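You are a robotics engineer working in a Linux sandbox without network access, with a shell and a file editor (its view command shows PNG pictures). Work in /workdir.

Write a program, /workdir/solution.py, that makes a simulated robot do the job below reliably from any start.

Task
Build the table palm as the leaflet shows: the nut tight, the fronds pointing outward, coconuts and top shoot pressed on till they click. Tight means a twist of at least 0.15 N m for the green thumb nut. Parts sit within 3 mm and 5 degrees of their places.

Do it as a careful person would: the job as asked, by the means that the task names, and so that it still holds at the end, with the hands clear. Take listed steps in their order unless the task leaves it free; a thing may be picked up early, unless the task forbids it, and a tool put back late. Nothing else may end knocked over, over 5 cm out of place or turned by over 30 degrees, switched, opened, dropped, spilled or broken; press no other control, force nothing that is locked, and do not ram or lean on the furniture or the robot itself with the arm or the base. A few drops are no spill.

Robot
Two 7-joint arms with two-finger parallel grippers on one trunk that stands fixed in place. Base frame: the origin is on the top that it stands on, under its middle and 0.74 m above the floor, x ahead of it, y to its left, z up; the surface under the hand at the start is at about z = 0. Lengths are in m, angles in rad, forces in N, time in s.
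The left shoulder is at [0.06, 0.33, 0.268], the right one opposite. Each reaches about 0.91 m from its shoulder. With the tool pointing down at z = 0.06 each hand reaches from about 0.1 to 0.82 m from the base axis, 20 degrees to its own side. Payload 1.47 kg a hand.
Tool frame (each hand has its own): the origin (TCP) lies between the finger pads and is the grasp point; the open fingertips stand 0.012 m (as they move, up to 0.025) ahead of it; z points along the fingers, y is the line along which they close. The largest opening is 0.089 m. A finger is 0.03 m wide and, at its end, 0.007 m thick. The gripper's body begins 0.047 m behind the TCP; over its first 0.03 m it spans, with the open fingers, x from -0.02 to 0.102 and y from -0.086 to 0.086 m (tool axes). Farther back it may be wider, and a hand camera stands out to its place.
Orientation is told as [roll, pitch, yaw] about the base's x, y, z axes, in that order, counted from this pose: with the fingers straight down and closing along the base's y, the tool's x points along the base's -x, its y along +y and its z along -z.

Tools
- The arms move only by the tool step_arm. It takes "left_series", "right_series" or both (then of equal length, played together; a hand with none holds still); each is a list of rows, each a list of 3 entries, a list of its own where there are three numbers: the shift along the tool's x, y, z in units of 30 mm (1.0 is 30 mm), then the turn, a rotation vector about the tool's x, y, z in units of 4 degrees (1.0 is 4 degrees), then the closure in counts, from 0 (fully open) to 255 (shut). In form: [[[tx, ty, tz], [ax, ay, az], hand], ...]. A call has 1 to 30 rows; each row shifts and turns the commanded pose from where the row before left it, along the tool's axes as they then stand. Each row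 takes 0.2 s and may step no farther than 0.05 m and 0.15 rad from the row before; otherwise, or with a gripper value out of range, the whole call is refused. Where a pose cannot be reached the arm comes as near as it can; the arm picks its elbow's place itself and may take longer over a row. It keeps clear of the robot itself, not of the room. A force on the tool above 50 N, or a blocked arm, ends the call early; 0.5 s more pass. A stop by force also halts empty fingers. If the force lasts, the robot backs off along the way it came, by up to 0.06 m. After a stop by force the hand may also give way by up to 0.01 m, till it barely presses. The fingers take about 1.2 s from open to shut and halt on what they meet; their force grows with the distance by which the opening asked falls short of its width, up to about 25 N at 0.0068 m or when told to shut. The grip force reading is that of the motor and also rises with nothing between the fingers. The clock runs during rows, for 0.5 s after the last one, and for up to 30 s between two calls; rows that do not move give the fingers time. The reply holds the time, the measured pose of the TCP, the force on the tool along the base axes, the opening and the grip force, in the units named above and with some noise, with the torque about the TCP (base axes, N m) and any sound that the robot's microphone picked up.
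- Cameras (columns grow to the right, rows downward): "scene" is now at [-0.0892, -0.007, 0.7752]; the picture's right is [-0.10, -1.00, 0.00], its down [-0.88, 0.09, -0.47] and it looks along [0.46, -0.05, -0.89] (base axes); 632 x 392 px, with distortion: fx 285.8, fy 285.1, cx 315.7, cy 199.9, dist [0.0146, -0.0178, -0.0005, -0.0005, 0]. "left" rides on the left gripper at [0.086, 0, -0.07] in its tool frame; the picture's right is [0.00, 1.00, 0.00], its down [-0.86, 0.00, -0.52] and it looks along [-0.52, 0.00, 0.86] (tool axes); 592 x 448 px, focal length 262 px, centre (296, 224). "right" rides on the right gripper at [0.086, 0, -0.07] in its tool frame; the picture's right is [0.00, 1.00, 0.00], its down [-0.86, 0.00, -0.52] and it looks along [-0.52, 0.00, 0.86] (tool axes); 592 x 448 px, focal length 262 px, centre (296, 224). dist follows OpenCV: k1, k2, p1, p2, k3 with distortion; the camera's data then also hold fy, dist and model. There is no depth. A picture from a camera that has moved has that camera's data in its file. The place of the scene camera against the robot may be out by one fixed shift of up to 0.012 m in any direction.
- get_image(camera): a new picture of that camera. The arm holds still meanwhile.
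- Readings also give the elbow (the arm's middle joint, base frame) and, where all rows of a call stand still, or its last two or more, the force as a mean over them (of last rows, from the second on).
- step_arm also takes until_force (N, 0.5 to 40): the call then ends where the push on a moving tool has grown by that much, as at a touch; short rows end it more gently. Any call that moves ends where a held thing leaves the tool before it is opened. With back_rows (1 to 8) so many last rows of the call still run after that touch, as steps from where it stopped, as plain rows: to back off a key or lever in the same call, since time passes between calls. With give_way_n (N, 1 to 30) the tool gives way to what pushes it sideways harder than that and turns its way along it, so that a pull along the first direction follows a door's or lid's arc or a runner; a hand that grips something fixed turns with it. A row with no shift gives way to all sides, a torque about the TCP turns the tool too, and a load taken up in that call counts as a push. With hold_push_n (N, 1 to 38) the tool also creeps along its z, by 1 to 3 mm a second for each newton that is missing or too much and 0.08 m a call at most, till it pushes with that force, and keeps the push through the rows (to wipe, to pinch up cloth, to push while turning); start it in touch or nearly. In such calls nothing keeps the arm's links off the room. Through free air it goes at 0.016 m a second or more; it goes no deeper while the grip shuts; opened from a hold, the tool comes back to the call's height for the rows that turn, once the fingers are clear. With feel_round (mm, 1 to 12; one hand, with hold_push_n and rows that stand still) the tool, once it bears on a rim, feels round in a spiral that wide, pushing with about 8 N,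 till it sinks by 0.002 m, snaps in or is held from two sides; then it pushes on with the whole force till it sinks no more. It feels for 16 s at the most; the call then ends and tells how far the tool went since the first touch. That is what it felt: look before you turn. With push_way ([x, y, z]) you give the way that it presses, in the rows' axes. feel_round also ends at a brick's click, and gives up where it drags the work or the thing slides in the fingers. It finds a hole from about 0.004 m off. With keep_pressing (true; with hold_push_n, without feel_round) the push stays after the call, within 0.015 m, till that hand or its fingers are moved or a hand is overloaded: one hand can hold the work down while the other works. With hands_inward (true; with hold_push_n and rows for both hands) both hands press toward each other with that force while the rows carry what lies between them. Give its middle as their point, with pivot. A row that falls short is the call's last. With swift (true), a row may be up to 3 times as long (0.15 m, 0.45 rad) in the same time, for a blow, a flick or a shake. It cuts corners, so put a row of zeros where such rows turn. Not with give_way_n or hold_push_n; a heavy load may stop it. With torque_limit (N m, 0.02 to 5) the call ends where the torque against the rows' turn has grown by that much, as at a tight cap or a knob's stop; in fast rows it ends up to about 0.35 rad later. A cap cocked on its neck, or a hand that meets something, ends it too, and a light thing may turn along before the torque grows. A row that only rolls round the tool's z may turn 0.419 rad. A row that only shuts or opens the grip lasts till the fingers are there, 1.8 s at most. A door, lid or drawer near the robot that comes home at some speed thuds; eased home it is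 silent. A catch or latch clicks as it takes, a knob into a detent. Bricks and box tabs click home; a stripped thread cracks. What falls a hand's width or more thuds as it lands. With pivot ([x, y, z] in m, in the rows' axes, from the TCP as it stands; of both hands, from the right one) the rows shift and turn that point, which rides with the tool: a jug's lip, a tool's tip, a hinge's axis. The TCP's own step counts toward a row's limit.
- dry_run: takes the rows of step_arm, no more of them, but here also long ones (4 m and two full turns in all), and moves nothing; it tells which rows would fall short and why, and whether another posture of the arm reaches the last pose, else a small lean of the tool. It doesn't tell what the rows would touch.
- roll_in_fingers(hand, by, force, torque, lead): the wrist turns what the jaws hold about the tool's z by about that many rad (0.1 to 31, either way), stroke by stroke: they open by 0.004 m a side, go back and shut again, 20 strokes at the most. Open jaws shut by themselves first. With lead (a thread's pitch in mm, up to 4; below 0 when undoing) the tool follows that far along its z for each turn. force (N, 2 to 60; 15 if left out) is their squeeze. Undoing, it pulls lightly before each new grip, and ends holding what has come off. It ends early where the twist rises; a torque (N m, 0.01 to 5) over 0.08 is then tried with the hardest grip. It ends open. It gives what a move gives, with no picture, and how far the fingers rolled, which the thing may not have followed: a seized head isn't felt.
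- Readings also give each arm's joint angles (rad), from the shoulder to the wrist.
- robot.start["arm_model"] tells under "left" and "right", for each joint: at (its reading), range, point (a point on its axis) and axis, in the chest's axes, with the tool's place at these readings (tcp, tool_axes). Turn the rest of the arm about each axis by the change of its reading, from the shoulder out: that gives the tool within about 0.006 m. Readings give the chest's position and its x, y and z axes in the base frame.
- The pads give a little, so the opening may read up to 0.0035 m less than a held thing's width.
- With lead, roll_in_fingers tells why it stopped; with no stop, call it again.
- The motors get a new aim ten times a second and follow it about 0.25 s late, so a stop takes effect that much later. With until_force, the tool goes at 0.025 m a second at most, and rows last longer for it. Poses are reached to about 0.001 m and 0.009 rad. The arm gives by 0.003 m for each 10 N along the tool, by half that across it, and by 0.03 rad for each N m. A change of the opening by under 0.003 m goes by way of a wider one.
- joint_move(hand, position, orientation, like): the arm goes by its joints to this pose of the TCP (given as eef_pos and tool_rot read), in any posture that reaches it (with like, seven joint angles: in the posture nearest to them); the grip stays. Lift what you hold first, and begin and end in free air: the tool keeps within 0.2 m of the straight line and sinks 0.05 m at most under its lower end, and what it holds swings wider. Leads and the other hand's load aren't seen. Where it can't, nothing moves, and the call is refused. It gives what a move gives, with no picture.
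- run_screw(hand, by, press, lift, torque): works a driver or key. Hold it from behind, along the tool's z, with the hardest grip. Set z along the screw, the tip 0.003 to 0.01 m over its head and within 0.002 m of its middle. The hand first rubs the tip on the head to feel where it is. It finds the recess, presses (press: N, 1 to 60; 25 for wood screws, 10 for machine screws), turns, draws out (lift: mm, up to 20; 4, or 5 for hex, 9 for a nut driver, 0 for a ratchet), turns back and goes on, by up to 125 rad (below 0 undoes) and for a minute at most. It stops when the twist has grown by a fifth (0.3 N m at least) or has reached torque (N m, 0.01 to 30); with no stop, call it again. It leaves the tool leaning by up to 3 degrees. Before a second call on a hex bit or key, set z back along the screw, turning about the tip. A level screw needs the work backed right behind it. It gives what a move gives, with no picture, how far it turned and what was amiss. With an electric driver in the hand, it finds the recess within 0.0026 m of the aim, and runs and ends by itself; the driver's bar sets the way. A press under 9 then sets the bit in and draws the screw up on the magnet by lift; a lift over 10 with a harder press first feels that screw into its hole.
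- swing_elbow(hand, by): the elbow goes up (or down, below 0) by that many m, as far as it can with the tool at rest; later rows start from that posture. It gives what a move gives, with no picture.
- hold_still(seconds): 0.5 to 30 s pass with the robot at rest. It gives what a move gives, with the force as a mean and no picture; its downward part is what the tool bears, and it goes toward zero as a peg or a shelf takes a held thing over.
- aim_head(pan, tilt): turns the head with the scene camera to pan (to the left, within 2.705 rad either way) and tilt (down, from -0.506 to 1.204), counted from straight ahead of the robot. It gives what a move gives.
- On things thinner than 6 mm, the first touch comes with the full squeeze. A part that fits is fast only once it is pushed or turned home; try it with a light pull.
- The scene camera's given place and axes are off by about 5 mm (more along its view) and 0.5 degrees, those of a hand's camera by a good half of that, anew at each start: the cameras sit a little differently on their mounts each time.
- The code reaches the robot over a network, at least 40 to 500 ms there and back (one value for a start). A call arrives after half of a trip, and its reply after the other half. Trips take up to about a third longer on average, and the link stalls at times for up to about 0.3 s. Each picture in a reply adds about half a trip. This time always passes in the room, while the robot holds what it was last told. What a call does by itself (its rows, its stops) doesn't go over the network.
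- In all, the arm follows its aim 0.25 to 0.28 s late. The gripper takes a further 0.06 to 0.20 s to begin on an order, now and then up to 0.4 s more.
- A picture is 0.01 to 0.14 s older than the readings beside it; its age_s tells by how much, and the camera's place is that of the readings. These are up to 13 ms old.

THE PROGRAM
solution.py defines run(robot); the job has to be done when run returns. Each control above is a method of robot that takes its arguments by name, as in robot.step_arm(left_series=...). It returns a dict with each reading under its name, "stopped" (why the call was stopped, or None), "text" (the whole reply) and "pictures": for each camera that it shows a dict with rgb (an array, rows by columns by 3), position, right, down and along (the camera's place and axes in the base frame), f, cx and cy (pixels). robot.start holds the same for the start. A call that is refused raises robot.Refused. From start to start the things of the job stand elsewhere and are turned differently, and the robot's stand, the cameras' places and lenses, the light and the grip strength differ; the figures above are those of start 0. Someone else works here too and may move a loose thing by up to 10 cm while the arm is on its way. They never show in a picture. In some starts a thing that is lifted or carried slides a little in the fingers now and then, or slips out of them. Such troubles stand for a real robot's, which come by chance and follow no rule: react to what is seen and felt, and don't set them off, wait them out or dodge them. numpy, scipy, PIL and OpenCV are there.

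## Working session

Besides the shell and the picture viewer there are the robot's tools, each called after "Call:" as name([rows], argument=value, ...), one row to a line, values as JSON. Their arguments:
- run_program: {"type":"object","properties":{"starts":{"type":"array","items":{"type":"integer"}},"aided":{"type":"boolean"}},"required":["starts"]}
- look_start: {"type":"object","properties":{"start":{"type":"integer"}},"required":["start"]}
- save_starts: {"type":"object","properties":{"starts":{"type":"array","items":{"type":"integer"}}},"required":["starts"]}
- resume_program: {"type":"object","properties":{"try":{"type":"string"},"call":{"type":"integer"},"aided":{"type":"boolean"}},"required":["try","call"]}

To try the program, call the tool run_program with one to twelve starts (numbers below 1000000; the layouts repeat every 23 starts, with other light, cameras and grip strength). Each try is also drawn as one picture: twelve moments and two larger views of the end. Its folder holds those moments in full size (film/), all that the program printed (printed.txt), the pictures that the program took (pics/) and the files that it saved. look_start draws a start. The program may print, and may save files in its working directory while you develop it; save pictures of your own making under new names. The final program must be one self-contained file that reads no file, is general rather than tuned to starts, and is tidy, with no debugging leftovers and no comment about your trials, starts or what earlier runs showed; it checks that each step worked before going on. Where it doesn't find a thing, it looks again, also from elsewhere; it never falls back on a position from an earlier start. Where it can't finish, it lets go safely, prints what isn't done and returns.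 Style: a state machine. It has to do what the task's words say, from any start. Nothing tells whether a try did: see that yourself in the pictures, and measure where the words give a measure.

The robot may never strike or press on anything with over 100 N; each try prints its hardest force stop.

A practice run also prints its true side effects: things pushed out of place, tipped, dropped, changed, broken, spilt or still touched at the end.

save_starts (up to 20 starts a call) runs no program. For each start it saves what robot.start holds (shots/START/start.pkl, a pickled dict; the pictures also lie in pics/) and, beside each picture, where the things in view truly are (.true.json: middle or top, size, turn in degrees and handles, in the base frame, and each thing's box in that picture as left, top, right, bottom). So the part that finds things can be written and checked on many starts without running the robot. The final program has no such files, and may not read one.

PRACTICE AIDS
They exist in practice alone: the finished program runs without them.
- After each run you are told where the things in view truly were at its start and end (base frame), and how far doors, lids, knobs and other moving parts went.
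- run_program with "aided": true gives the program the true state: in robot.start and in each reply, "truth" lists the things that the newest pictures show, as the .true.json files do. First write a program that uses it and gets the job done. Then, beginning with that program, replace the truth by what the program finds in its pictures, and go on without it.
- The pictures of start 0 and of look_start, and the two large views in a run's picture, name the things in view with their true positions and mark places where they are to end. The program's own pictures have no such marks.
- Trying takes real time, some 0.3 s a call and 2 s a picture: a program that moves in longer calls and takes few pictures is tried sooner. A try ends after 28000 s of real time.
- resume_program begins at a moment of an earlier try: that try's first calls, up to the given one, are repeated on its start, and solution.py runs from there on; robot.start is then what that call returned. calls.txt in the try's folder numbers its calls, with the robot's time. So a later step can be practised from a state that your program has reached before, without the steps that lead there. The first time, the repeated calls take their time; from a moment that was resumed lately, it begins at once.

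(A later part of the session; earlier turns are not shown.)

```bash
cd /workdir/dev; cat src/f_parts.py src/g_terrain.py src/h_table.py
```

```text
# ---------------------------------------------------------------- the parts (sizes in mm, z up as built in)

UPRIGHT, UPSIDE_DOWN, ON_SIDE, IN_RACK = (0, 0, -1), (0, 0, 1), (1, 0, 0), (0.02, 0, -1)
SOCKETS, SLOTS = circle(26 * MM, 8 * MM, 3), circle(30.8 * MM, 14 * MM, 6)


def turned(*profile, corners=24):
    return lathe(*profile, corners=corners) * MM


def hole(radius, z, centre=(0, 0)):
    return circle(radius * MM, z * MM, 16, centre)


def sixfold(points):
    return [carry(turn(z=k * 60 * DEG), np.array(points) * MM) for k in range(6)]


def ring_shape(name, half_width, dot_radius, colour):
    corner = half_width / np.cos(15 * DEG)
    body = carry(turn(z=15 * DEG), turned((corner, 7.2), (corner, 15.6), corners=12))
    foot = turned((half_width - 4.5, 0), (half_width - 4.5, 7.2))
    dots = carry(turn(z=15 * DEG), circle(dot_radius, 15.9, 12) * MM)
    return Shape(name, [body, foot], colour, [hole(4.3, 15.7)], dots, 30 * DEG, [UPRIGHT, UPSIDE_DOWN, ON_SIDE])


def frond_shape():
    tab, block = grid((-5.7, 5.7), (-1.7, 1.7), (0, 12.2)), grid((-7.9, 7.9), (-2.8, 2.8), (12.2, 33.2))
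    stalk = np.vstack([grid((x,), (-1.5, 1.5), (z - 1.5, z + 1.5)) for x, z in ((7.9, 32.4), (18, 39.2))])
    cuts = [np.array([(x, 0, z + 1.3), (x, width, z - droop), (x, -width, z - droop)]) for x, z, width, droop in (
        (18, 39.4, 1.5, 1), (34, 44.8, 12.3, 2.8), (53, 46.5, 15.7, 4.6), (72, 41.5, 12.8, 3.7), (89, 31.5, 5.1, 2.1),
        (101.5, 21.3, 1, 0))]
    solids = [tab, block, stalk] + [np.vstack(pair) for pair in zip(cuts, cuts[1:])]
    beads = np.array([(33.8, 0, 48.1), (53.2, 0, 49.5), (72.6, 0, 44.4), (89.6, 0, 34.6)])
    rests = [(0.2, 0, -0.98), IN_RACK, (-0.09, 0.37, 0.93), (-0.09, -0.37, 0.93), (0.1, 0.91, -0.39),
             (0.1, -0.91, -0.39)]
    return Shape("frond", [solid * MM for solid in solids], (-0.75, -0.56), [], beads * MM, 360 * DEG, rests)


RINGS = [ring_shape("large ring", 25.1, 21.5, (0.34, -0.24)),
         ring_shape("medium ring", 21.1, 17.5, (0.47, -0.58)),
         ring_shape("small ring", 17.4, 13.5, (0.2, -0.67))]
BASE = Shape("base", [turned((62.3, 0), (62.3, 12), corners=36), turned((60, 12), (25, 23)),
                      turned((4, 23), (4, 186), (3.2, 187), corners=12)], (0.08, -0.22), rests=[UPRIGHT])
COLLAR = Shape("collar", [turned((34.8, 0), (34.8, 8), corners=36), turned((10.8, 8), (10.8, 30))], (0.28, -0.2),
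               [hole(4.5, 30)] + [hole(4.0, 8, socket[:2]) for socket in SOCKETS],
               period=120 * DEG, rests=[UPRIGHT, UPSIDE_DOWN, (0.675, 0, 0.737)])
CROWN = Shape("crown", [turned((42.4, 0), (42.4, 14), corners=36), turned((14, 14), (14, 26))], (-0.75, -0.56),
              [hole(4.5, 26)] + sixfold(grid((23.4, 38.2), (-3.5, 3.5), (14,))[[0, 1, 3, 2]]),
              period=60 * DEG, rests=[UPRIGHT, UPSIDE_DOWN, (0.39, 0, 0.92)])
NUT = Shape("nut", [turned((8.6, 0), (8.6, 6.5)), turned((12.6, 6.5), (12.6, 19), (11.6, 20))], (-0.68, -0.51),
            [hole(4.4, 20)], rests=[UPRIGHT, UPSIDE_DOWN, ON_SIDE])
COCONUT = Shape("coconut", [turned((2.9, 0), (2.9, 6.5), corners=12),
                            turned((4.5, 6.5), (10, 10.9), (10.2, 20.5), (6.3, 25), (1, 28.2))], (0.3, -0.33),
                rests=[UPRIGHT, (0.84, 0, -0.54), ON_SIDE, (0.75, 0, 0.66)])
SHOOT = Shape("top shoot", [turned((3.5, 0), (3.5, 6.5), corners=12), turned((6.8, 6.5), (6.8, 22), (3, 25))]
              + sixfold([(0, 0, 22), (4.9, 0, 30), (7.7, 0, 30), (6.4, 2.4, 30), (6.4, -2.4, 30), (10.8, 0, 44.6)]),
              (-0.4, -0.98), period=60 * DEG, rests=[UPRIGHT, (0.86, 0.5, -0.07)])
FROND = frond_shape()
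KIT = {BASE: 1, RINGS[0]: 2, RINGS[1]: 2, RINGS[2]: 2, COLLAR: 1, COCONUT: 3, CROWN: 1, NUT: 1, FROND: 6, SHOOT: 1}
ROD_TOP = 0.187

# ---------------------------------------------------------------- what stands on the table

CELL = 4 * MM
MAP_CORNER = np.array([-0.4, -1.15])
MAP_CELLS = (400, 575)


def cells(points):
    index = np.floor((points[..., :2] - MAP_CORNER) / CELL).astype(int)
    return np.clip(index[..., 0], 0, MAP_CELLS[0] - 1), np.clip(index[..., 1], 0, MAP_CELLS[1] - 1)


def mark_footprint(mask, points, value=1):
    outline = cv2.convexHull((((points[:, :2] - MAP_CORNER) / CELL - 0.5)[:, ::-1] * 16).astype(np.int32))
    return cv2.fillConvexPoly(mask, outline, float(value), shift=4)


def footprint(points, margin=0.0):
    """The map's cells under a convex solid."""
    return widened(mark_footprint(np.zeros(MAP_CELLS, np.uint8), points), margin) > 0


def widened(heights, margin):
    size = 2 * int(round(margin / CELL)) + 1
    return cv2.dilate(heights, cv2.getStructuringElement(cv2.MORPH_ELLIPSE, (size, size)))


class Scan:
    """What three pictures, taken side by side, show of the things' surfaces."""

    def __init__(self, views):
        self.views, self.view = views, views[0]
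        self.points = surface_points(views)
        columns, rows = np.rint(self.view.project(self.points)).astype(int).T
        self.colours = self.view.colour[rows, columns]
        self.level = np.median(np.r_[0, self.points[np.abs(self.points[:, 2]) < 0.008, 2]])
        self.heights = np.full(self.view.rgb.shape[:2], -1, np.float32)
        self.heights[rows, columns] = self.points[:, 2]

    def verdict(self, points):
        """+1 for points that this scan sees too, -1 for points that it sees through."""
        pixels = np.rint(self.view.project(points))
        near = sample(cv2.dilate(self.heights, np.ones((7, 7))) + 1, pixels) - 1
        here = sample(self.heights + 1, pixels) - 1
        tolerance = 0.008 + 0.1 * points[:, 2]
        return 1 * (np.abs(near - points[:, 2]) < tolerance) - 1 * ((here > -0.5) & (near < points[:, 2] - tolerance))

    def heights_apart_from(self, parts, others):
        """The height over each cell (NaN: not seen), without the parts and without what the other scans see through."""
        masks = np.zeros((2,) + self.heights.shape, np.uint8)
        for part in parts:
            for solid in part.shape.solids:
                corners = carry(part.pose, solid)
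                if self.view.local(corners)[:, 2].min() > 0.02:
                    self.view.paint(masks[int(corners[:, 2].max() > 0.07)], corners, 1)
        low, tall = (sample(widened(mask, 9 * CELL), self.view.project(self.points)) > 0 for mask in masks)
        points = self.points[(self.points[:, 2] > -0.015) & ~tall & ~(low & (self.points[:, 2] < 0.08))]
        raised = points[:, 2] > 0.012
        if raised.any():
            raised[raised] = sum(other.verdict(points[raised]) for other in others) < 0
        points = points[~raised]
        heights = np.full(MAP_CELLS, -1, np.float32)
        np.maximum.at(heights, cells(points), np.maximum(points[:, 2] - self.level, 0))
        heights = np.minimum(heights, ndimage.rank_filter(heights, -3, 3))
        return np.where(heights < 0, np.nan, heights)


def tall_things(heights, unseen):
    """Things that stand high, their gaps filled. They may slope down on any side where no ground was seen."""
    tall = np.where(heights > 0.06, heights, 0)
    patches, _ = ndimage.label(widened(np.uint8(tall > 0), 5 * CELL))
    sizes = np.bincount(patches[tall > 0], minlength=patches.max() + 1)
    tall[sizes[patches] < 14] = 0
    slope = np.where(sizes[patches] > 150, tall, 0)
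    distance, nearest = ndimage.distance_transform_edt(tall == 0, return_indices=True)
    nearby = np.minimum(tall[tuple(nearest)] + 1.7 * CELL * np.float32(distance), tall.max())
    for patch in np.nonzero(sizes > 150)[0]:
        outline = footprint(MAP_CORNER + (np.argwhere((patches == patch) & (tall > 0)) + 0.5) * CELL)
        tall = np.where(outline & (tall == 0), nearby, tall)
    for _ in range(20):
        slope = np.maximum(slope, widened(slope, 2 * CELL) - 3.5 * CELL)
    ground = ndimage.uniform_filter(np.float32(~unseen & (heights < 0.011)), 5) > 0.4
    return np.where(unseen & (widened(np.uint8(ground), 5 * CELL) == 0), np.maximum(slope, tall), tall)


def low_things(heights, unseen, hidden):
    """Things that lie low. The scans show them too wide, so they are trimmed, except toward what is hidden."""
    heights = np.where(unseen, -widened(-widened(heights, 4 * CELL), 4 * CELL), heights)
    heights = np.where(hidden, 0.06, cv2.medianBlur(np.minimum(heights, 0.06), 5))
    heights = -widened(-heights, 2 * CELL)
    patches, _ = ndimage.label((heights > 0.009) & ~hidden)
    return heights * (patches > 0) * (np.bincount(patches.ravel())[patches] > 25)


class Relief:
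    """Heights over the table, for keeping clear of things."""

    def __init__(self, heights, columns):
        self.heights, self.columns, self.cache = heights, columns, {}

    def clearance(self, points, margin, with_columns=True):
        """How far the lowest of each set of points stays above whatever lies within `margin` of it."""
        key = margin, with_columns
        if key not in self.cache:
            self.cache[key] = widened(np.maximum(self.heights, self.columns * with_columns), margin)
        return (points[..., 2] - self.cache[key][cells(points)]).min(-1)

    def hand_clearance(self, poses, gap):
        fingers, body = hand_points(round(gap, 3))
        return np.minimum(self.clearance(carry(poses, fingers), CELL),
                          self.clearance(carry(poses, body), 2 * CELL) - 0.005)

    def arm_clearance(self, arm, joints):
        poses, _, pivots = arm.chain(joints)
        share = np.linspace(0, 1, 8)[:, None, None]
        links = [(pivots[:, 3], pivots[:, 5]), (pivots[:, 5], poses[:, :3, 3] - 0.26 * poses[:, :3, 2])]
        points = np.concatenate([start + share * (end - start) for start, end in links]).swapaxes(0, 1)
        return self.clearance(points, 0.056, with_columns=False) - 0.056

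    def open_sight(self, eyes, target, radius):
        """Whether nothing stands between each eye and a thing of this radius."""
        way = eyes - target
        steps = np.arange(radius + 0.012, 0.3, CELL)[:, None, None]
        points = target + np.minimum(steps, norm(way)[:, None]) * unit(way)
        return self.clearance(points.swapaxes(0, 1), 2 * CELL) > 0


def skin(solids, spacing):
    """Points on and in convex solids, at most about `spacing` apart."""
    points = []
    for solid in solids:
        for corners in solid[ConvexHull(solid).simplices]:
            count = int(np.ceil(norm(corners - np.roll(corners, 1, 0)).max() / spacing))
            shares = np.array([(a, b, count - a - b) for a in range(count + 1) for b in range(count + 1 - a)]) / count
            points.append(shares @ corners)
    points = np.vstack(solids + points)
    return points[np.unique(np.rint(points / spacing), axis=0, return_index=True)[1]]


@lru_cache(maxsize=None)
def hand_points(gap):
    solids = hand_solids(gap)
    return (np.vstack([solids[0], solids[2], skin([solids[0], solids[2]], 0.006)]),
            skin([solids[1], solids[3], *solids[4:]], 0.016))


@dataclass(eq=False)
class Part:
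    shape: Shape
    pose: np.ndarray
    state: str = "loose"
    score: float = 0.0
    views: list = field(default_factory=list)
    failures: Counter = field(default_factory=Counter)

    @property
    def middle(self):
        return carry(self.pose, self.shape.middle)

    @property
    def footprint(self):
        mask = np.zeros(MAP_CELLS, np.uint8)
        for solid in self.shape.solids:
            mark_footprint(mask, carry(self.pose, solid))
        return mask > 0


class Table:
    """All that is known of the things on the table, and how the arms get about among them."""

    def __init__(self, arms):
        self.arms, self.parts = arms, []
        self.clutter = np.zeros(MAP_CELLS, np.float32)
        self.columns = np.zeros(MAP_CELLS, np.float32)
        self.top = np.zeros(MAP_CELLS, bool)
        for arm in arms:
            self.columns[footprint(circle(0.064, 0, centre=arm.shoulder))] = 0.015
            self.columns[footprint(circle(0.05, 0, centre=arm.shoulder))] = 0.33
        self.columns[footprint(circle(0.06, 0))] = 0.05
        self.columns[footprint(grid((-0.12, 0.08), (-0.033, 0.033), (0,)))] = 0.115
        self.columns[footprint(grid((-0.1, 0.0), (-0.02, 0.02), (0,)))] = 0.8

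    def other(self, arm):
        return self.arms[arm is self.arms[0]]

    def map_clutter(self, scans):
        """Maps what the scans show besides the known parts and the robot."""
        layers = np.array([scan.heights_apart_from(self.parts, [other for other in scans if other is not scan])
                           for scan in scans])
        seen = np.isfinite(layers).any(0) & (widened(self.columns, 0.016) == 0)
        highest, usual = np.zeros((2,) + MAP_CELLS, np.float32)
        highest[seen], usual[seen] = np.nanmax(layers[:, seen], 0), np.nanmedian(layers[:, seen], 0)
        hidden = widened(np.uint8(sum((part.footprint for part in self.parts), np.zeros(MAP_CELLS)) > 0), 0.012) > 0
        self.clutter = np.maximum(tall_things(highest, ~seen), low_things(usual, ~seen, hidden)) * ~hidden
        if self.parts:
            self.top |= footprint(np.array([part.middle for part in self.parts]), 0.04)

    def relief(self, *left_out):
        tops = []
        for part in self.parts:
            if part not in left_out and part.state != "held":
                for solid in part.shape.solids:
                    corners = carry(part.pose, solid)
                    tops.append((corners[:, 2].max(), corners))
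        heights = np.zeros(MAP_CELLS, np.float32)
        for top, corners in sorted(tops, key=first):
            mark_footprint(heights, corners, top)
        return Relief(np.maximum(heights, self.clutter), self.columns)

    def judge(self, arm, poses, gap, relief):
        """A cost for each tool pose: infinite where it is out of reach or touches something."""
        costs = np.full(len(poses), np.inf)
        clearance = relief.hand_clearance(poses, gap)
        clear = np.nonzero(clearance > 0.5 * MM)[0]
        if len(clear):
            joints, room = arm.postures(poses[clear])
            strain = 4 * np.maximum(0.45 - room, 0) + 3 * np.maximum(0.3 - np.abs(joints[:, 5]), 0)
            strain += 0.1 * np.abs(joints[:, 6]) + 0.3 * np.maximum(np.abs(joints[:, 4]) - 0.8, 0)
            costs[clear] = np.where((room > 0.03) & (relief.arm_clearance(arm, joints) > 0), strain, np.inf)
        return costs

    def route(self, arm, goal, relief, load=None):
        """Poses that lead up, over everything and straight down to goal, or None. `load`: held points, tool frame."""
        points = np.vstack(hand_points(round(arm.gap, 2)) + (() if load is None else (load,)))
        start, end = arm.polar(arm.aim, arm.joints[6]), arm.polar(goal, arm.postures(goal[None])[0][0, 6])
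        ways = [[end]]
        for radius in (0.42, 0.3):
            ways.append([np.r_[radius, start[1:4], 0, 0], np.r_[radius, end[1:4], 0, 0], end])
        for way in ways:
            poses = np.array([arm.aim] + arm.sweep([start] + way))
            line = poses[:, 2, 3].copy()
            needed = line - relief.clearance(carry(poses, points), 0.016) + 0.016
            for _ in range(3):
                needed = ndimage.maximum_filter1d(needed, 3)
                floor = np.maximum(needed, line if load is None else min(line[0], line[-1]))
                poses[:, 2, 3] = np.minimum(np.maximum.accumulate(floor), np.maximum.accumulate(floor[::-1])[::-1])
                joints, room = arm.postures(poses)
                lacking = np.maximum(-relief.arm_clearance(arm, joints), 0)
                if lacking.max() < 2 * MM:
                    break
                needed = np.where(lacking > 0, poses[:, 2, 3] + lacking + 5 * MM, needed)
            if lacking.max() < 2 * MM and poses[:, 2, 3].max() < 0.55:
                path = [arm.aim]
                for pose in [*poses, goal]:
                    if norm(difference(pose, path[-1])) > 1e-4:
                        path += straight(path[-1], pose, 0.045 if load is None else 0.035, 0.14)
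                if len(path) == 1 or arm.reaches(path[1:]):
                    return path[1:] or path
        return None

    def vantage_points(self, arm, target, radius, distance, tilts, relief):
        """Tool poses from which the arm's camera sees a thing, and their costs."""
        sight = (LENS @ arm.mount)[:3] @ np.array([[0, 0], [-0.22, 0], [0.975, 0], [0, 1]])
        options = list(itertools.product(np.arange(0, 360, 24) * DEG, np.array(tilts) * DEG,
                                         np.array([1, 1.25, 1.6, 2.1]) * distance))
        poses = np.array([tool_pose(target, yaw, tilt) @ shift(*-(sight @ (far, 1))) for yaw, tilt, far in options])
        costs = self.judge(arm, poses, arm.gap, relief) + [2.5 * (far / distance - 1) for _, _, far in options]
        eyes = carry(poses, LENS[:3, 3])
        costs[~relief.open_sight(eyes, target, radius) | (relief.hand_clearance(poses, arm.gap) < 0.015)] = np.inf
        return poses, costs

    def views_of(self, arm, target, radius, distance, apart, tilts=(-25, -5, 20, 42)):
        """Yields pictures of a place, each from another side."""
        relief = self.relief()
        poses, costs = self.vantage_points(arm, target, radius, distance, tilts, relief)
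        sights = carry(poses, LENS[:3, 3]) - target
        twists = np.array([arm.polar(pose)[3] for pose in poses])
        while np.isfinite(costs).any():
            best = np.argmin(costs + 0.35 * np.abs(twists - arm.polar(arm.aim, arm.joints[6])[3]))
            path = self.route(arm, poses[best], relief)
            costs[best] = np.inf
            if path is not None:
                arm.play(path, settle=2)
                costs += 6 * np.maximum(1 - angle_between(sights, sights[best]) / apart, 0)
                yield arm.look()

    def scans_of(self, arm, place):
        """Yields scans of the table round a place, each from another side."""
        for view in self.views_of(arm, np.r_[place[:2], 0.02], 0.03, 0.3, 45 * DEG, (10, 25, 45)):
            station, views = arm.aim, [view]
            inward = turn(z=heading(arm.shoulder - station[:3, 3]))
            for step in ((0, 0.05, 0), (0.05, 0, 0)):
                paths = (self.route(arm, shift(*carry(inward, step) * sign) @ station, self.relief()) for sign in (1, -1))
                path = next(filter(None, paths), None)
                if path:
                    arm.play(path, settle=2)
                    views.append(arm.look())
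            if len(views) == 3:
                yield Scan(views)


STATIONS = [(0.28, -50, 10), (0.28, 10, 10), (0.28, 70, 10), (0.54, 45, 22), (0.54, 3, 22), (0.54, -38, 22)]
SURVEY_HEIGHT = 0.38


def survey(arms, stations=STATIONS, height=SURVEY_HEIGHT):
    """Both hands pass over the table, side by side, and scan it from each station (radius, bearing, tilt)."""
    scans = []
    for arm in arms:
        arm.closure = 255
    mirrored = [station for _, ring in itertools.groupby(stations, lambda station: station[0])
                for station in list(ring)[::-1]]
    for pair in zip(stations, mirrored):
        views = {arm: [] for arm in arms}
        for offset in ((0, 0), (0, 0.06), (0.06, 0)):
            paths = {}
            for arm, (radius, bearing, tilt) in zip(arms, pair):
                bearing = arm.outward * bearing * DEG
                station = arm.from_polar(radius, bearing, height, tilt=tilt * DEG)
                paths[arm] = arm.arc(shift(*turn(z=bearing)[:2, :2] @ offset) @ station)
            play_together(paths, settle=2)
            for arm in arms:
                views[arm].append(arm.look())
        scans += [Scan(trio) for trio in views.values() if norm(trio[0].eye - trio[2].eye) > 0.04]
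    return scans


def parking_pose(arm):
    return arm.from_polar(0.4, arm.outward * 70 * DEG, 0.4)
```

```bash
cd /workdir/dev; cat src/i_find.py src/m_job.py
```

```text
# ---------------------------------------------------------------- finding the parts

LIKELY, SURE = 0.25, 0.58
LYING = np.array([0.004, 0.004, 0.0012, 0.012, 0.012, 0.15])
ON_TABLE = np.array([0.003, 0.003, 1e-6, 1e-6, 1e-6, 0.1])
PROPPED = np.array([0.005, 0.005, 0.004, 0.2, 0.2, 0.15])


def leeway(shape):
    return PROPPED if shape is FROND else LYING


def merit(shape, pose, views):
    """How well the better of these pictures bear a pose out; the others may have something in the way."""
    maps = [evidence(shape, pose, view.coarse(pose[:3, 3]), 4) for view in views]
    scores = sorted((scores[3:6, 3:6].max() - 0.7 * np.quantile(scores, 0.3) for scores in maps), reverse=True)
    return float(np.mean(scores[:max(2, (2 * len(scores) + 2) // 3)]))


def best_shift(shape, pose, view, radius):
    """The pose shifted level, by up to about `radius`, to where a picture bears it out best; and how well."""
    middle = carry(pose, shape.middle)
    view = view.coarse(middle)
    reach = int(np.clip(radius * view.focal / norm(view.eye - middle), 3, 40))
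    scores = evidence(shape, pose, view, reach, 60)
    offset = np.array(np.unravel_index(scores.argmax(), scores.shape)[::-1]) - reach
    return scores.max(), shift(*view.on_level(view.project(middle) + offset, middle[2]) - middle) @ pose


def search(shape, place, views, radius, rests=slice(None)):
    """The best pose within `radius` of a place on the table, and its merit. The first picture guides the search."""
    guesses = []
    for lies in shape.lies[rests]:
        guesses += sorted((best_shift(shape, shift(*place[:2]) @ lie, views[0], radius) for lie in lies), key=first)[-2:]
    least = max(0.28, 0.8 * max(map(first, guesses), default=0))
    coarse = [view.coarse((*place[:2], 0)) for view in views]
    poses = [refine(shape, pose, coarse, leeway(shape), (3, 2, 1.5))
             for score, pose in sorted(guesses, key=first)[-5:] if score > least]
    return max([(merit(shape, pose, views), pose) for pose in poses], key=first, default=(0.0, None))


def likely_places(shape, scans):
    """Places where the scans saw something low of the shape's colour, the clearest first."""
    seen = np.zeros(MAP_CELLS, np.float32)
    for scan in scans:
        low = (scan.points[:, 2] > scan.level + 0.007) & (scan.points[:, 2] < 0.06)
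        own = np.zeros(MAP_CELLS, np.float32)
        np.maximum.at(own, cells(scan.points[low]), shape.likeness(hue(scan.colours[low])))
        seen += own
    width = 0.009 if shape in (FROND, BASE) else max(0.4 * shape.radius, 0.006)
    seen = np.sqrt(seen)
    if shape is BASE:
        distance = np.hypot(*np.mgrid[-18:19, -18:19]) * CELL
        rim, inside = np.abs(distance - 0.062) < 0.006, distance < 0.046
        seen = cv2.filter2D(seen, -1, rim / rim.sum() - inside / inside.sum())
    seen = cv2.GaussianBlur(seen, (0, 0), 1 if shape is BASE else width / CELL)
    peaks = np.argwhere((seen == widened(seen, 2 * width)) & (seen > 0.16))
    return [MAP_CORNER + (peak + 0.5) * CELL for peak in sorted(peaks, key=lambda peak: -seen[tuple(peak)])]


def clearest_views(views, place, radius, relief, count=5):
    """The pictures that show all of a place, near and with nothing in the way."""
    target = np.r_[place[:2], 0.015]
    views = [view for view in views if view.local(target)[2] > 0.05
             and view.shows(view.project(circle(radius, 0.015, 8, place))).all()]
    if not views:
        return []
    eyes = np.array([view.eye for view in views])
    costs = norm(eyes - target) + 0.1 * angle_between(eyes - target, (0, 0, 1))
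    costs += 1.0 * ~relief.open_sight(eyes, target + (0, 0, 0.02), radius)
    chosen = []
    while len(chosen) < count and costs.min() < 1.0:
        best = costs.argmin()
        chosen.append(views[best])
        costs += 0.1 * (norm(eyes - eyes[best]) < 0.1)
        costs[best] = np.inf
    return chosen


def overlap(one, other):
    """Whether two parts would take up the same room."""
    if norm(one.middle[:2] - other.middle[:2]) > one.shape.radius + other.shape.radius:
        return False
    masks = one.footprint, other.footprint
    return (masks[0] & masks[1]).sum() > 0.4 * min(mask.sum() for mask in masks)


def find_parts(scans, wanted, known, relief):
    """Parts in these scans that are not among the known ones; `wanted` tells how many of each shape."""
    views, fits, found = [view for scan in scans for view in scan.views], [], []
    for rests in (slice(1), slice(1, None)):
        for shape in wanted:
            for place in likely_places(shape, scans)[:12 if shape is BASE else 200]:
                sure = [part for part in found if part.score > SURE]
                if sum(part.shape is shape for part in sure) == wanted[shape] and rests.start:
                    break
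                if any(norm(part.middle[:2] - place) < part.shape.radius and part.footprint[cells(place)]
                       for part in known + sure):
                    continue
                clearest = clearest_views(views, place, min(shape.radius, 0.065), relief)
                radius = {BASE: 0.012, FROND: 0.026}.get(shape, 0.01 + 0.55 * shape.radius)
                score, pose = search(shape, place, clearest, radius, rests) if clearest else (0, None)
                if score > LIKELY:
                    fits.append(Part(shape, grounded(shape, pose), score=score))
                    found = best_of(fits, wanted, known)
    find_parts.fits = [(p.score, p) for p in fits]  #D
    return found


def grounded(shape, pose):
    """The pose, set on the table if it is nearly there."""
    lowest = carry(pose, shape.corners)[:, 2].min()
    return shift(z=-lowest) @ pose if lowest < 2 * MM else pose


def best_of(fits, wanted, known):
    """The best fits that leave each other room, no more of a shape than wanted."""
    chosen = []
    for part in sorted(fits, key=lambda fit: -fit.score):
        lacking = wanted[part.shape] - sum(other.shape is part.shape for other in chosen)
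        if lacking > 0 and not any(overlap(part, other) for other in known + chosen):
            chosen.append(part)
    return chosen


def settled(shape, pose, views):
    """The pose as the full pictures give it. A part that lies as it would on the bare table is laid exactly so."""
    pose = refine(shape, pose, views, np.maximum(leeway(shape), [0, 0, 0.003, 0.05, 0.05, 0]), (3, 2, 1.5))
    if (shape is not FROND and abs(pose[2, 2]) > np.cos(6 * DEG)
            and abs(carry(pose, shape.corners)[:, 2].min()) < 3.5 * MM):
        lie = shape.resting(UPRIGHT if pose[2, 2] > 0 else UPSIDE_DOWN)
        pose = shift(*carry(pose, shape.middle)[:2]) @ turn(z=heading(pose[:, 0]) - heading(lie[:, 0])) @ lie
        pose = refine(shape, pose, views, ON_TABLE, (2, 1.5))
    return pose

# ---------------------------------------------------------------- the job

ORDER = [RINGS[0]] * 2 + [RINGS[1]] * 2 + [RINGS[2]] * 2 + [COLLAR] + [COCONUT] * 3 + [CROWN, NUT] + [FROND] * 6 + [SHOOT]
BASE_TOP, PEG, TAB = 23 * MM, 6.5 * MM, 12.2 * MM
STACKED = {**dict.fromkeys(RINGS, 16 * MM), COLLAR: 30 * MM, CROWN: 26 * MM, NUT: 20 * MM}
HOVER = 35 * MM


class Job:
    """The state machine: each state is a method that gives the next one."""

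    def __init__(self, robot):
        self.robot = robot
        self.arms = [Arm(robot, side) for side in ("left", "right")]
        self.table = Table(self.arms)
        self.scans, self.built = [], []
        self.base = self.part = self.plan = self.busy = None

    def run(self):
        state = self.survey
        state = dev_restore(self) or state  #D
        while state:
            dev_state(self, state)  #D
            state = state()

    def lacking(self):
        counts = {shape: count - sum(part.shape is shape for part in self.table.parts) for shape, count in KIT.items()}
        return {shape: count for shape, count in counts.items() if count > 0}

    # ---- helpers

    def use(self, arm):
        """Makes this arm the working one and parks the other."""
        if self.busy not in (None, arm):
            self.travel(self.busy, parking_pose(self.busy))
        self.busy = arm

    def travel(self, arm, goal, *left_out):
        held = [part for part in self.table.parts if part.state == "held"]
        load = carry(inverse(self.plan.hold.pose), skin(held[0].shape.solids, 0.01)) if held else None
        path = self.table.route(arm, goal, self.table.relief(*left_out), load)
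        if path is None:
            raise Setback("no way there")
        reply = arm.play(path, settle=2)
        if reply["stopped"] or fell_short(reply):
            raise Setback("stopped on the way")

    def pictures(self, arm, target, radius, distance, count, apart=60 * DEG):
        self.use(arm)
        return list(itertools.islice(self.table.views_of(arm, target, radius, distance, apart), count))

    def nearest_arm(self, place):
        return min(self.arms, key=lambda arm: abs(norm(place[:2] - arm.shoulder[:2]) - 0.42) - 0.1 * (arm is self.busy))

    def newest(self, shape):
        return [part for part in self.built if part.shape is shape][-1]

    def seats(self, shape):
        """The poses in which a part of this shape can be built in next."""
        spins = np.array([turn(z=angle * DEG) for angle in range(0, 360, 15)])
        height = BASE_TOP + sum(STACKED.get(part.shape, 0) for part in self.built)
        if shape is COCONUT:
            seats = np.concatenate([self.newest(COLLAR).pose @ shift(*socket) @ shift(z=-PEG) @ spins for socket in SOCKETS])
        elif shape is FROND:
            seats = np.array([self.newest(CROWN).pose @ shift(*slot) @ turn(z=heading(slot)) @ shift(z=-TAB) for slot in SLOTS])
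        else:
            seats = shift(*self.base.pose[:2, 3], height - PEG * (shape is SHOOT)) @ spins
        taken = [part.pose[:3, 3] for part in self.built if part.shape is shape and shape in (COCONUT, FROND)]
        return np.array([seat for seat in seats if all(norm(seat[:3, 3] - place) > 0.01 for place in taken)])

    # ---- states

    def survey(self):
        before = {arm: View(self.robot.start["pictures"][arm.side], arm) for arm in self.arms}
        play_together({arm: straight(arm.aim, frame([*arm.aim[:2, 3], SURVEY_HEIGHT], arm.aim[:3, :3]))
                       for arm in self.arms}, 2)
        for arm in self.arms:
            calibrate(arm, [before[arm], arm.look()])
        self.scans = survey(self.arms)
        play_together({arm: arm.arc(parking_pose(arm)) for arm in self.arms})
        self.table.map_clutter(self.scans)
        self.table.parts = find_parts(self.scans, KIT, [], self.table.relief())
        self.table.map_clutter(self.scans)
        log("found", [(p.shape.name, round(p.score, 2), (p.middle * 1000).round()) for p in self.table.parts])  #D
        return self.locate_base

    def locate_base(self):
        base = self.base = next(part for part in self.table.parts if part.shape is BASE)
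        base.state = "built"
        top = carry(base.pose, (0, 0, ROD_TOP - 0.04))
        views = self.pictures(self.nearest_arm(top), top, 0.02, 0.14, 4, 100 * DEG)
        base.pose = refine(BASE, shift(*base.pose[:2, 3]), views, ON_TABLE, (8, 5, 3, 2, 1.5))
        dev_show("base", views, base)  #D
        return self.choose

    def choose(self):
        if len(self.built) == min(len(ORDER), DEV_LIMIT):
            return None
        shape = ORDER[len(self.built)]
        loose = [part for part in self.table.parts if part.shape is shape and part.state == "loose"]
        plans = [plan for part in loose for plan in Planner(self.table, part).direct(self.seats(shape))]
        self.plan = min(plans, key=lambda plan: plan.cost)
        self.part = self.plan.part
        return self.locate

    def locate(self):
        part = self.part
        part.views = self.pictures(self.plan.arm, part.middle, part.shape.radius, 0.11 + 0.6 * part.shape.radius, 2)
        score, pose = search(part.shape, part.middle, part.views, 0.015)
        log("locate", score)  #D
        if score < LIKELY:
            return self.seek
        part.pose = settled(part.shape, pose, part.views)
        dev_show("locate %.2f" % score, part.views, part)  #D
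        self.plan = Planner(self.table, part).direct(self.seats(part.shape))[0]
        return self.take

    def seek(self):
        self.table.parts.remove(self.part)
        arm = self.nearest_arm(self.part.middle)
        self.use(arm)
        for scan in itertools.islice(self.table.scans_of(arm, self.part.middle), 3):
            found = find_parts([scan], self.lacking(), self.table.parts, self.table.relief())
            log("seek", [(p.shape.name, round(p.score, 2), (p.middle * 1000).round()) for p in found])  #D
            self.table.parts += found
            if not self.lacking():
                break
        return self.choose

    def take(self):
        part, arm, hold = self.part, self.plan.arm, self.plan.hold
        log("take", arm.side, hold.family, hold.opening, np.array(tool_angles(part.pose @ hold.pose)) / DEG)  #D
        self.use(arm)
        arm.set_gap(hold.opening)
        self.travel(arm, shift(z=HOVER) @ part.pose @ hold.pose)
        view = arm.look()
        before = part.pose  #D
        log("hover before", merit(part.shape, part.pose, [view]))  #D
        if merit(part.shape, part.pose, [view]) < 0.12:
            return self.locate
        part.pose = settled(part.shape, part.pose, part.views + [view, view])
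        log("hover", merit(part.shape, part.pose, [view]), difference(part.pose, before) * 1000)  #D
        dev_show("hover", [view], part)  #D
        goal = part.pose @ hold.pose
        arm.glide(shift(z=HOVER - 0.01) @ goal, settle=0)
        reply = arm.glide(goal, 0.005, until_force=5, settle=2)
        log("at grasp", difference(arm.pose, goal) * 1000)  #D
        arm.set_gap(SHUT)
        arm.play([arm.aim], settle=0)
        actual = inverse(arm.pose) @ part.pose
        assert abs(arm.gap - hold.width) < 0.005  #D
        log("gap", arm.gap, hold.width, difference(actual, inverse(hold.pose)) * 1000)  #D
        hold.pose = inverse(shift(*(actual[:3, 3] - inverse(hold.pose)[:3, 3]) * (1, 0, 1)) @ inverse(hold.pose))
        part.state = "held"
        self.feel_hold(arm.look())
        arm.glide(shift(z=0.04) @ arm.aim, 0.01)
        return self.carry

    def feel_hold(self, view):
        """Measures how the part sits in the fingers. Its distance from the camera is read against the first picture's."""
        part, hold = self.part, self.plan.hold
        centre = shift(*np.multiply(MOUNTING[part.shape].centre, MM))
        expected = view.tool @ inverse(hold.pose) @ centre
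        sight, across = unit(expected[:3, 3] - view.eye), view.tool[:3, 1]
        axes = np.c_[np.cross(across, sight), across, sight]
        start = shift(*sight * (hold.misread or 0)) @ expected
        pose = refine(part.shape, start @ inverse(centre), [view], (0.003, 0.0007, 0.003, 0.02, 0.1, 0.02),
                      pivot=centre[:3, 3], axes=axes) @ centre
        change = difference(pose, start)
        farther = change[:3] @ sight
        log("in hand", merit(part.shape, pose @ inverse(centre), [view]), np.r_[change[:3] @ axes, change[3:] @ axes] * 1000)  #D
        dev_show("in hand", [view], Part(part.shape, pose @ inverse(centre)))  #D
        if hold.misread is None:
            hold.misread, farther = farther, 0.0
        slid = abs(change[:3] @ axes[:, 0]) > 0.8 * MM or abs(change[3:] @ across) > 2 * DEG
        part.pose = shift(*-sight * (hold.misread + farther * (not slid))) @ pose @ inverse(centre)
        hold.pose = inverse(part.pose) @ view.tool

    def carry(self):
        part, arm, hold, seat = self.part, self.plan.arm, self.plan.hold, self.plan.seat
        entry = {COCONUT: PEG, SHOOT: PEG, FROND: TAB}.get(part.shape, ROD_TOP - seat[2, 3])
        self.travel(arm, shift(z=entry + 0.008) @ seat @ hold.pose)
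        view = arm.look()
        self.feel_hold(view)
        assert abs(arm.gap - hold.width) < 0.005  #D
        target = self.newest({COCONUT: COLLAR, FROND: CROWN, SHOOT: NUT}[part.shape]) if part.shape in (COCONUT, FROND, SHOOT) else self.base
        seen = refine(target.shape, target.pose, [view.without([part])], ON_TABLE)
        log("target seen", difference(seen, target.pose) * 1000)  #D
        dev_show("target", [view], Part(target.shape, seen))  #D
        arm.glide(shift(z=entry + 0.004) @ seat @ hold.pose, settle=2)
        self.entry = entry
        return self.insert

    def offset(self):
        return difference(self.plan.arm.pose @ inverse(self.plan.hold.pose), self.plan.seat)

    def insert(self):
        part, arm, hold, seat, entry = self.part, self.plan.arm, self.plan.hold, self.plan.seat, self.entry
        log("over seat", self.offset() * 1000)  #D
        at = lambda height: shift(z=height) @ seat @ hold.pose
        down = (at(0)[:3, :3].T @ (0, 0, -1)).tolist()
        reply = arm.glide(at(max(entry - 0.012, -0.003)), 0.0015, until_force=4)
        log("entered", self.offset() * 1000)  #D
        if reply["stopped"] and self.offset()[2] > entry - 0.005:
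            arm.play([arm.aim] * 3, settle=0, hold_push_n=10 if part.shape in STACKED or part.shape is FROND else 20, feel_round=4, push_way=down)
            log("felt", self.offset() * 1000)  #D
        if part.shape is NUT:
            for _ in range(3):
                arm.note(self.robot.roll_in_fingers(hand=arm.side, by=31, lead=1.25, torque=0.3))
                log("rolled", self.offset() * 1000)  #D
                if "twist" in arm.readings["text"]:
                    break
        elif part.shape in STACKED:
            arm.glide(shift(z=0.006 - self.offset()[2]) @ arm.aim, 0.005, until_force=12, settle=0)
            arm.glide(shift(z=-0.004 - self.offset()[2]) @ arm.aim, 0.001, until_force=4)
        else:
            arm.play([arm.aim] * 8, settle=0, hold_push_n=8 if part.shape is FROND else 20, push_way=down)
        log("seated", self.offset() * 1000)  #D
        return self.release

    def release(self):
        part, arm, hold, seat = self.part, self.plan.arm, self.plan.hold, self.plan.seat
        arm.set_gap(hold.width + 7 * MM)
        arm.glide(shift(z=0.012) @ arm.aim, 0.004, settle=0)
        arm.glide(shift(z=0.025) @ arm.aim, 0.01, settle=0)
        part.state, part.pose = "built", seat
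        self.built.append(part)
        return self.check

    def check(self):
        part = self.part
        views = self.pictures(self.plan.arm, part.middle, part.shape.radius, 0.11 + 0.6 * part.shape.radius, 2)
        pose = refine(part.shape, part.pose, views, (0.002, 0.002, 0.003, 0.03, 0.03, 0.1), (8, 5, 3, 2, 1.5))
        log("check", merit(part.shape, pose, views), difference(pose, part.pose) * 1000)  #D
        if part.shape in (COLLAR, CROWN):
            part.pose = shift(*pose[:2, 3], part.pose[2, 3]) @ turn(z=heading(pose[:, 0]))
        dev_show("check", views, Part(part.shape, pose))  #D
        return self.choose


def run(robot):
    robot = Recorder(robot)  #D
    try:  #D
        Job(robot).run()  #D
    except Exception:  #D
        log(traceback.format_exc()); print(traceback.format_exc()[-400:])  #D
    return dev_end()  #D
    Job(robot).run()
```

```bash
cd /workdir/dev; cat rec.py t26.py t25.py dbg.py show.py; ls /tmp/*.pkl; ls /workdir /workdir/tries 2>/dev/null | head -60
```

```text
# ---------------------------------------------------------------- development only
import pickle, os, time, traceback
np.set_printoptions(precision=4, suppress=True, linewidth=170)
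LOGF = None
def log(*a):
    global LOGF
    if LOGF is None: LOGF = open('log.txt', 'w')
    print(*a, file=LOGF, flush=True)
def extra(r):
    return [l for l in r.get('text', '').split('\n') if l and not l.startswith(('time', 'left_', 'right_', 'chest', 'head', 'left joints allow', 'right joints allow'))]
class Recorder:
    def __init__(s, robot):
        s._r = robot; s.start = robot.start; s.Refused = robot.Refused; s._f = open('rec.pkl', 'wb'); s.n = 0; s.npic = 0
        pickle.dump(('start', {}, robot.start), s._f)
    def __getattr__(s, name):
        if name.startswith('_'): raise AttributeError(name)
        def call(**k):
            r = getattr(s._r, name)(**k); s.n += 1
            q = dict(r); q.pop('truth', None)
            if q.get('pictures'):
                q['pictures'] = {c: dict(p, rgb=cv2.imencode('.png', p['rgb'])[1]) for c, p in q['pictures'].items()}
            pickle.dump((name, k, q), s._f); s._f.flush()
            if name == 'get_image':
                s.npic += 1; r['pictures'][k['camera']]['tag'] = s.n
            elif name != 'dry_run':
                hs = [h for h in ('left', 'right') if h + '_series' in k or k.get('hand') == h] or ['left', 'right']
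                o = {a: b for a, b in k.items() if 'series' not in a and a != 'push_way'}
                log('  #%d %.1f %s' % (s.n, r['time'], name), o or '', *['%s n%d %s F%s M%s g%.4f/%.0f' % (h[0], len(k.get(h + '_series', [])), r[h + '_eef_pos'], r[h + '_ft_force'], r[h + '_moment'], r[h + '_finger_gap'], r[h + '_gripper_force']) for h in hs], (r['stopped'] or '')[:70], [x[:230] for x in extra(r) if not x.startswith('stopped in')] or '')
            return r
        return call
def read_rec(d):
    out = []
    with open(d + '/rec.pkl', 'rb') as f:
        while True:
            try: out.append(pickle.load(f))
            except Exception: return out
def unpack(r, n=None):
    r = dict(r)
    if r.get('pictures'): r['pictures'] = {c: dict(p, tag=n, rgb=cv2.imdecode(p['rgb'], 1) if p['rgb'].ndim < 3 else p['rgb']) for c, p in r['pictures'].items()}
    return r
class EndOfRecord(BaseException): pass
class Replay:
    class Refused(Exception): pass
    def __init__(s, d):
        s._c = read_rec(d); s.start = s._c[0][2]; s.n = 0
    def __getattr__(s, name):
        if name.startswith('_'): raise AttributeError(name)
        def call(**k):
            s.n += 1
            if s.n >= len(s._c) or s._c[s.n][0] != name: raise EndOfRecord((s.n, name))
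            return unpack(s._c[s.n][2], s.n)
        return call
def load_views(d):
    """all views of a recorded run, by call number, and the arms"""
    rb = Replay(d); arms = {h: Arm(rb, h) for h in ('left', 'right')}; V = {}
    for n, (name, k, r) in enumerate(rb._c):
        if 'left_eef_pos' in r:
            for a in arms.values(): a.readings = r
        if name == 'get_image':
            c = k['camera']
            if c in arms:
                V[n] = View(unpack(r, n)['pictures'][c], arms[c]); V[n].readings = arms[c].readings
    return arms, V

import copyreg, sys, types
if __name__ not in sys.modules or sys.modules[__name__].__dict__ is not globals():
    class _M(types.ModuleType):
        def __getattr__(s, n):
            if n in _G: return _G[n]
            raise AttributeError(n)
    _G = globals(); _MOD = _M(__name__)
else: _MOD = sys.modules[__name__]
DEV_LIMIT = 99
DEV_IMS = []
def _shape(name): return [k for k in KIT if k.name == name][0]
copyreg.pickle(Shape, lambda s: (_shape, (s.name,)))
def _view(d):
    v = object.__new__(View); v.__dict__.update(d); v.rgb = cv2.imdecode(v.rgb, 1); v.liked = (None, None); return v
def _pack(v):
    if 'png' not in v.__dict__: v.png = cv2.imencode('.png', v.rgb)[1]
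    return _view, ({**{k: v.__dict__[k] for k in ('arm', 'gap', 'size', 'focal', 'centre', 'told', 'tool')}, 'rgb': v.png},)
copyreg.pickle(View, _pack)
class _P(pickle.Pickler):
    def persistent_id(s, o):
        if isinstance(o, Recorder): return 'robot'
        if isinstance(o, Arm): return o.side
        if isinstance(o, Scan): return id(o)
def dev_state(job, state):
    sys.modules[__name__] = _MOD
    log('== %s %s  call %d cpu %.0f' % (state.__name__, job.part.shape.name if job.part else '', job.robot.n, time.process_time()))
    if state.__name__ in DEV_CK:
        for sc in job.scans:
            if not os.path.exists('scan%d.pkl' % id(sc)):
                with open('scan%d.pkl' % id(sc), 'wb') as f: _P(f).dump({k: v for k, v in sc.__dict__.items()})
        with open('ck%d.pkl' % job.robot.n, 'wb') as f:
            _P(f).dump((state.__name__, job.__dict__, [{k: v for k, v in a.__dict__.items() if k != 'readings'} for a in job.arms]))
DEV_CK = ('choose', 'insert', 'rearrange')
def dev_load(job, path):
    memo = {}
    class U(pickle.Unpickler):
        def persistent_load(s, k):
            if k == 'robot': return job.robot
            if k in ('left', 'right'): return job.arms[k == 'right']
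            if k not in memo:
                memo[k] = object.__new__(Scan); memo[k].__dict__.update(U(open(os.path.dirname(path) + '/scan%d.pkl' % k, 'rb')).load())
            return memo[k]
        def find_class(s, m, n): return globals()[n] if n in globals() and not m.startswith(('numpy', 'builtins', 'collections')) else super().find_class(m, n)
    name, d, arms = U(open(path, 'rb')).load()
    for a, x in zip(job.arms, arms): a.__dict__.update(x)
    job.__dict__.update(d); return getattr(job, name)
def dev_restore(job):
    if job.robot.start['time'] > 1:
        path = open('/workdir/dev/resume.txt').read().split()[0]; job.robot.n = int(path.split('ck')[-1][:-4])
        return dev_load(job, path)
def dev_crop(view, part, txt, size=240):
    p = part.shape.outline(view, part.pose, 2.5)[0]; u = view.project(carry(part.pose, np.vstack([p, part.shape.seen_spots(view, part.pose)])))
    w = np.clip(view.project(carry(part.pose, part.shape.corners)), 0, view.size); ctr = (w.min(0) + w.max(0)) / 2; r = np.ptp(w, axis=0).max() * .6 + 8; k = size / 2 / r
    M = np.array([[k, 0, size / 2 - k * ctr[0]], [0, k, size / 2 - k * ctr[1]]]); im = cv2.warpAffine((255 * (view.rgb[..., ::-1] / 255.) ** .7).astype(np.uint8), M, (size, size), flags=cv2.INTER_CUBIC)
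    for q in np.clip(u @ M[:, :2].T + M[:, 2], -1e4, 1e4): cv2.circle(im, (int(q[0] * 16), int(q[1] * 16)), 8, (0, 0, 255), -1, cv2.LINE_AA, 4)
    cv2.putText(im, txt, (3, 12), 0, .42, (0, 255, 255), 1); return im
def dev_show(txt, views, part):
    os.makedirs('show', exist_ok=True)
    for i, v in enumerate(views):
        n = v.arm.robot.n; cv2.imwrite('show/%04d_%03d.png' % (n, len(DEV_IMS)), dev_crop(v, part, '%d %s' % (n, txt))); DEV_IMS.append(0)
def dev_end(): pass
from lib import *
SH={k.name:k for k in KIT}
def load(s):
    rb=Replay('../runs/009_start%d'%s); T=Table([Arm(rb,h) for h in ('left','right')])
    P,T.clutter=pickle.load(open('/tmp/lay%d.pkl'%s,'rb')); T.parts=[Part(SH[n],p) for n,p in P]; T.top=footprint(np.array([p.middle for p in T.parts]),.04); return T
def nm(q): return '%s:%s%.1f %s%d/%d'%(q.kind[0],q.arm.side[0],q.cost,'abcde'[GRIPS[shape].index(q.hold.grip)],*q.hold.family[2:4])
if __name__=='__main__':
  for s in map(int,sys.argv[1:]):
    T=load(s); base=[p for p in T.parts if p.shape is BASE][0]; base.state='built'; B=shift(*base.pose[:2,3]); out=[]; t=time.time()
    yaws=np.array([turn(z=a*DEG) for a in range(0,360,15)]); z=.024; used=[]
    for shape in [RINGS[0]]*2+[RINGS[1]]*2+[RINGS[2]]*2+[COLLAR]+[COCONUT]*3+[CROWN,NUT]+[FROND]*6+[SHOOT]:
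        if shape is COCONUT: seats=[collar@shift(*k)@shift(z=-.0065)@y for k in SOCKETS for y in yaws]
        elif shape is FROND: seats=[crown@turn(z=heading(k))@shift(.0308,0,.014-.0122) for k in SLOTS]
        else: seats=B@shift(z=z-.0065*(shape is SHOOT))@yaws
        seats=np.array([q for q in seats if all(norm(q[:3,3]-u)>.005 for u in used)])
        loose=[p for p in T.parts if p.shape is shape and p.state=='loose']; t1=time.time()
        for ch in range(4):
            plans=[(q,p) for p in loose for q in [Planner(T,p,seats).take(p.pose,ch)] if q]
            if plans: break
        if plans:
            q,p=min(plans,key=lambda x:x[0].cost); txt=[nm(q)]; tl=angle_between(p.pose[:3,2],UP)/DEG
            for c in range(ch,-1,-1):
                q=Planner(T,p,seats).onward(q.arm,q.hold,c)
                if q is None: txt.append('LOST'); break
                if q.kind=='put down':
                    txt.append(nm(q)); p.pose=q.pose; q=Planner(T,p,seats).take(p.pose,c-1)
                    if q is None: txt.append('LOST'); break
                if c: txt.append(nm(q))
            seat=q.pose if q else seats[0]
            if ch or shape is FROND or txt[0].count('.') and float(txt[0][3:6].rstrip('.'))>2.4: out.append('%s %s'%(shape.name[:2],' '.join(txt))+(' t%d %.0fs'%(tl,time.time()-t1) if ch else ''))
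        else: p=loose[0]; seat=seats[0]; out.append('%s NONE %s t%d %.0fs'%(shape.name.upper(),(p.middle[:2]*1000).round(),angle_between(p.pose[:3,2],(0,0,1))/DEG,time.time()-t1))
        p.pose=seat; p.state='built'; used.append(seat[:3,3])
        if shape is COLLAR: collar=seat
        if shape is CROWN: crown=seat
        z+={COLLAR:.03,CROWN:.026,NUT:.02,COCONUT:0,FROND:0}.get(shape,.016)
    print(s,'%.0fs'%(time.time()-t),' | '.join(out),flush=True)
from t14 import *
import pickle
for s in map(int,sys.argv[1:]):
    arms,V,scans=survey_of(s); T=Table(arms); T.map_clutter(scans)
    T.parts=find_parts(scans,KIT,[],T.relief())
    for p in T.parts: p.pose[2,3]-=carry(p.pose,p.shape.corners)[:,2].min()*(p.shape is not FROND or p.pose[2,2]<.99)
    T.map_clutter(scans)
    pickle.dump(([(p.shape.name,p.pose) for p in T.parts],T.clutter),open('/tmp/lay%d.pkl'%s,'wb'))
from lib import *
def gain(im,g=.7): return (255*(im/255.)**g).astype(np.uint8)
def draw(view,items,size=400,pad=1.2,ctr=None,rad=None,txt=''):
    U=[]
    for shape,pose in items:
        p,n,o=shape.outline(view,pose,2.0); U.append(view.project(carry(pose,np.vstack([p,shape.seen_spots(view,pose)]))))
    u=np.vstack(U) if U else np.zeros((0,2))
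    if ctr is None: ctr=(u.min(0)+u.max(0))/2
    r=rad or np.ptp(u,axis=0).max()/2*pad+3; k=size/2/r
    M=np.array([[k,0,size/2-k*ctr[0]],[0,k,size/2-k*ctr[1]]]); im=cv2.warpAffine(gain(view.rgb)[...,::-1].copy(),M,(size,size),flags=cv2.INTER_CUBIC)
    for p in np.clip(u@M[:,:2].T+M[:,2],-1e4,1e4): cv2.circle(im,(int(p[0]*16),int(p[1]*16)),12,(0,0,255),-1,cv2.LINE_AA,4)
    cv2.putText(im,txt,(3,13),0,.45,(0,255,255),1)
    return im
def sheet(ims,cols,f='../v/a.png'):
    ims=list(ims)
    while len(ims)%cols: ims.append(ims[0]*0)
    cv2.imwrite(f,np.vstack([np.hstack(ims[i:i+cols]) for i in range(0,len(ims),cols)]))
class OldArm:
    def __init__(s,mount): s.mount=mount; s.lens=None; s.side='right'
def oldview(f,arm):
    p=pickle.load(open(f,'rb')); r=p['read']; arm.gap=r['right_finger_gap']
    T=frame(r['right_eef_pos'],Rotation.from_euler('xyz',r['right_tool_rot']).as_matrix()@DOWNWARD)
    L=inverse(T)@camera_frame(p)
    if arm.lens is None: arm.lens=L
    v=View(p,arm); v.L=L; return v
def fitdims(make,x0,spread,views,reaches=(4,2.5,1.5,1.5),free=None):
    """make(x) -> list of (shape,pose) per view ; vertex topology fixed"""
    from scipy.optimize import least_squares
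    x=np.array(x0,float); spread=np.array(spread,float)
    def verts(sh): return np.vstack(sh.solids+sh.marks+[sh.spots])
    for reach in reaches:
        S=[]
        for v,(sh,po) in zip(views,make(x)):
            m=matches(sh,po,v,reach,None if free is None else free(v)); Vx=verts(sh); pts=m[0]
            # express each point by the two corners of its edge
            idx=np.zeros((len(pts),2),int); t=np.zeros(len(pts)); best=np.full(len(pts),9.); k=0
            loops=[]
            for so in sh.solids:
                loops.append(k+cv2.convexHull(v.project(carry(po,so)).astype(np.float32),returnPoints=False)[:,0]); k+=len(so)
            for so in sh.marks: loops.append(k+np.arange(len(so))); k+=len(so)
            I=np.concatenate(loops+[k+np.arange(len(sh.spots))]); J=np.concatenate([np.roll(l,-1) for l in loops]+[k+np.arange(len(sh.spots))])
            A=Vx[I];Dd=Vx[J]-A; tt=np.clip(((pts[:,None]-A)*Dd).sum(2)/((Dd**2).sum(1)+1e-18),0,1); d=norm(A+tt[...,None]*Dd-pts[:,None]); e=d.argmin(1)
            S.append((I[e],J[e],tt[np.arange(len(e)),e][:,None],m))
        def res(y):
            out=[]
            for v,(sh,po),(I,J,t,m) in zip(views,make(y),S):
                Vx=verts(sh); out.append(misfit(v,po,(Vx[I]*(1-t)+Vx[J]*t,*m[1:])))
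            return np.concatenate(out+[(y-x0)/spread*.3])
        r=least_squares(res,x,x_scale=spread,loss='cauchy',f_scale=reach/5,max_nfev=10); x=r.x
    f=r.fun[r.fun!=0]; return x,np.median(abs(f)),r
def shots(d):
    arms,V=load_views(d); st=read_rec(d)[0][2]; S={}
    for h,a in arms.items():
        r=a.readings; a.readings=st; v0=View(st['pictures'][h],a); calibrate(a,[v0,[v for v in V.values() if v.arm is a][0]]); a.readings=r
    for l in open(d+'/log.txt'):
        if l.startswith('SHOT'): S.setdefault(l.split()[1],[]).append(V[int(l.split()[2])])
    return arms,V,S
def ckjob(d,n):
    rb=Replay(d if os.path.exists(d+'/rec.pkl') else d); job=Job(rb); st=dev_load(job,'%s/ck%d.pkl'%(d,n)); return job
import sys,glob,cv2,numpy as np
d=glob.glob('/workdir/runs/%s*'%sys.argv[1])[0]; a,b=(int(x) for x in sys.argv[2:4]); cols=int(sys.argv[4]) if len(sys.argv)>4 else 8
ims=[cv2.imread(f) for f in sorted(glob.glob(d+'/show/*.png')) if a<=int(f.split('/')[-1][:4])<=b]; print(len(ims)); ims=ims[:cols*6]
while len(ims)%cols: ims.append(ims[0]*0)
cv2.imwrite('/workdir/v/a.png',np.vstack([np.hstack(ims[i:i+cols]) for i in range(0,len(ims),cols)]))
/tmp/lay46.pkl
/tmp/lay48.pkl
/tmp/lay49.pkl
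/tmp/lay50.pkl
/tmp/lay54.pkl
/tmp/lay56.pkl
/tmp/lay60.pkl
/tmp/lay68.pkl
/workdir:
__pycache__
dev
pics
runs
shots
solution.py
start0
up.py
v
```

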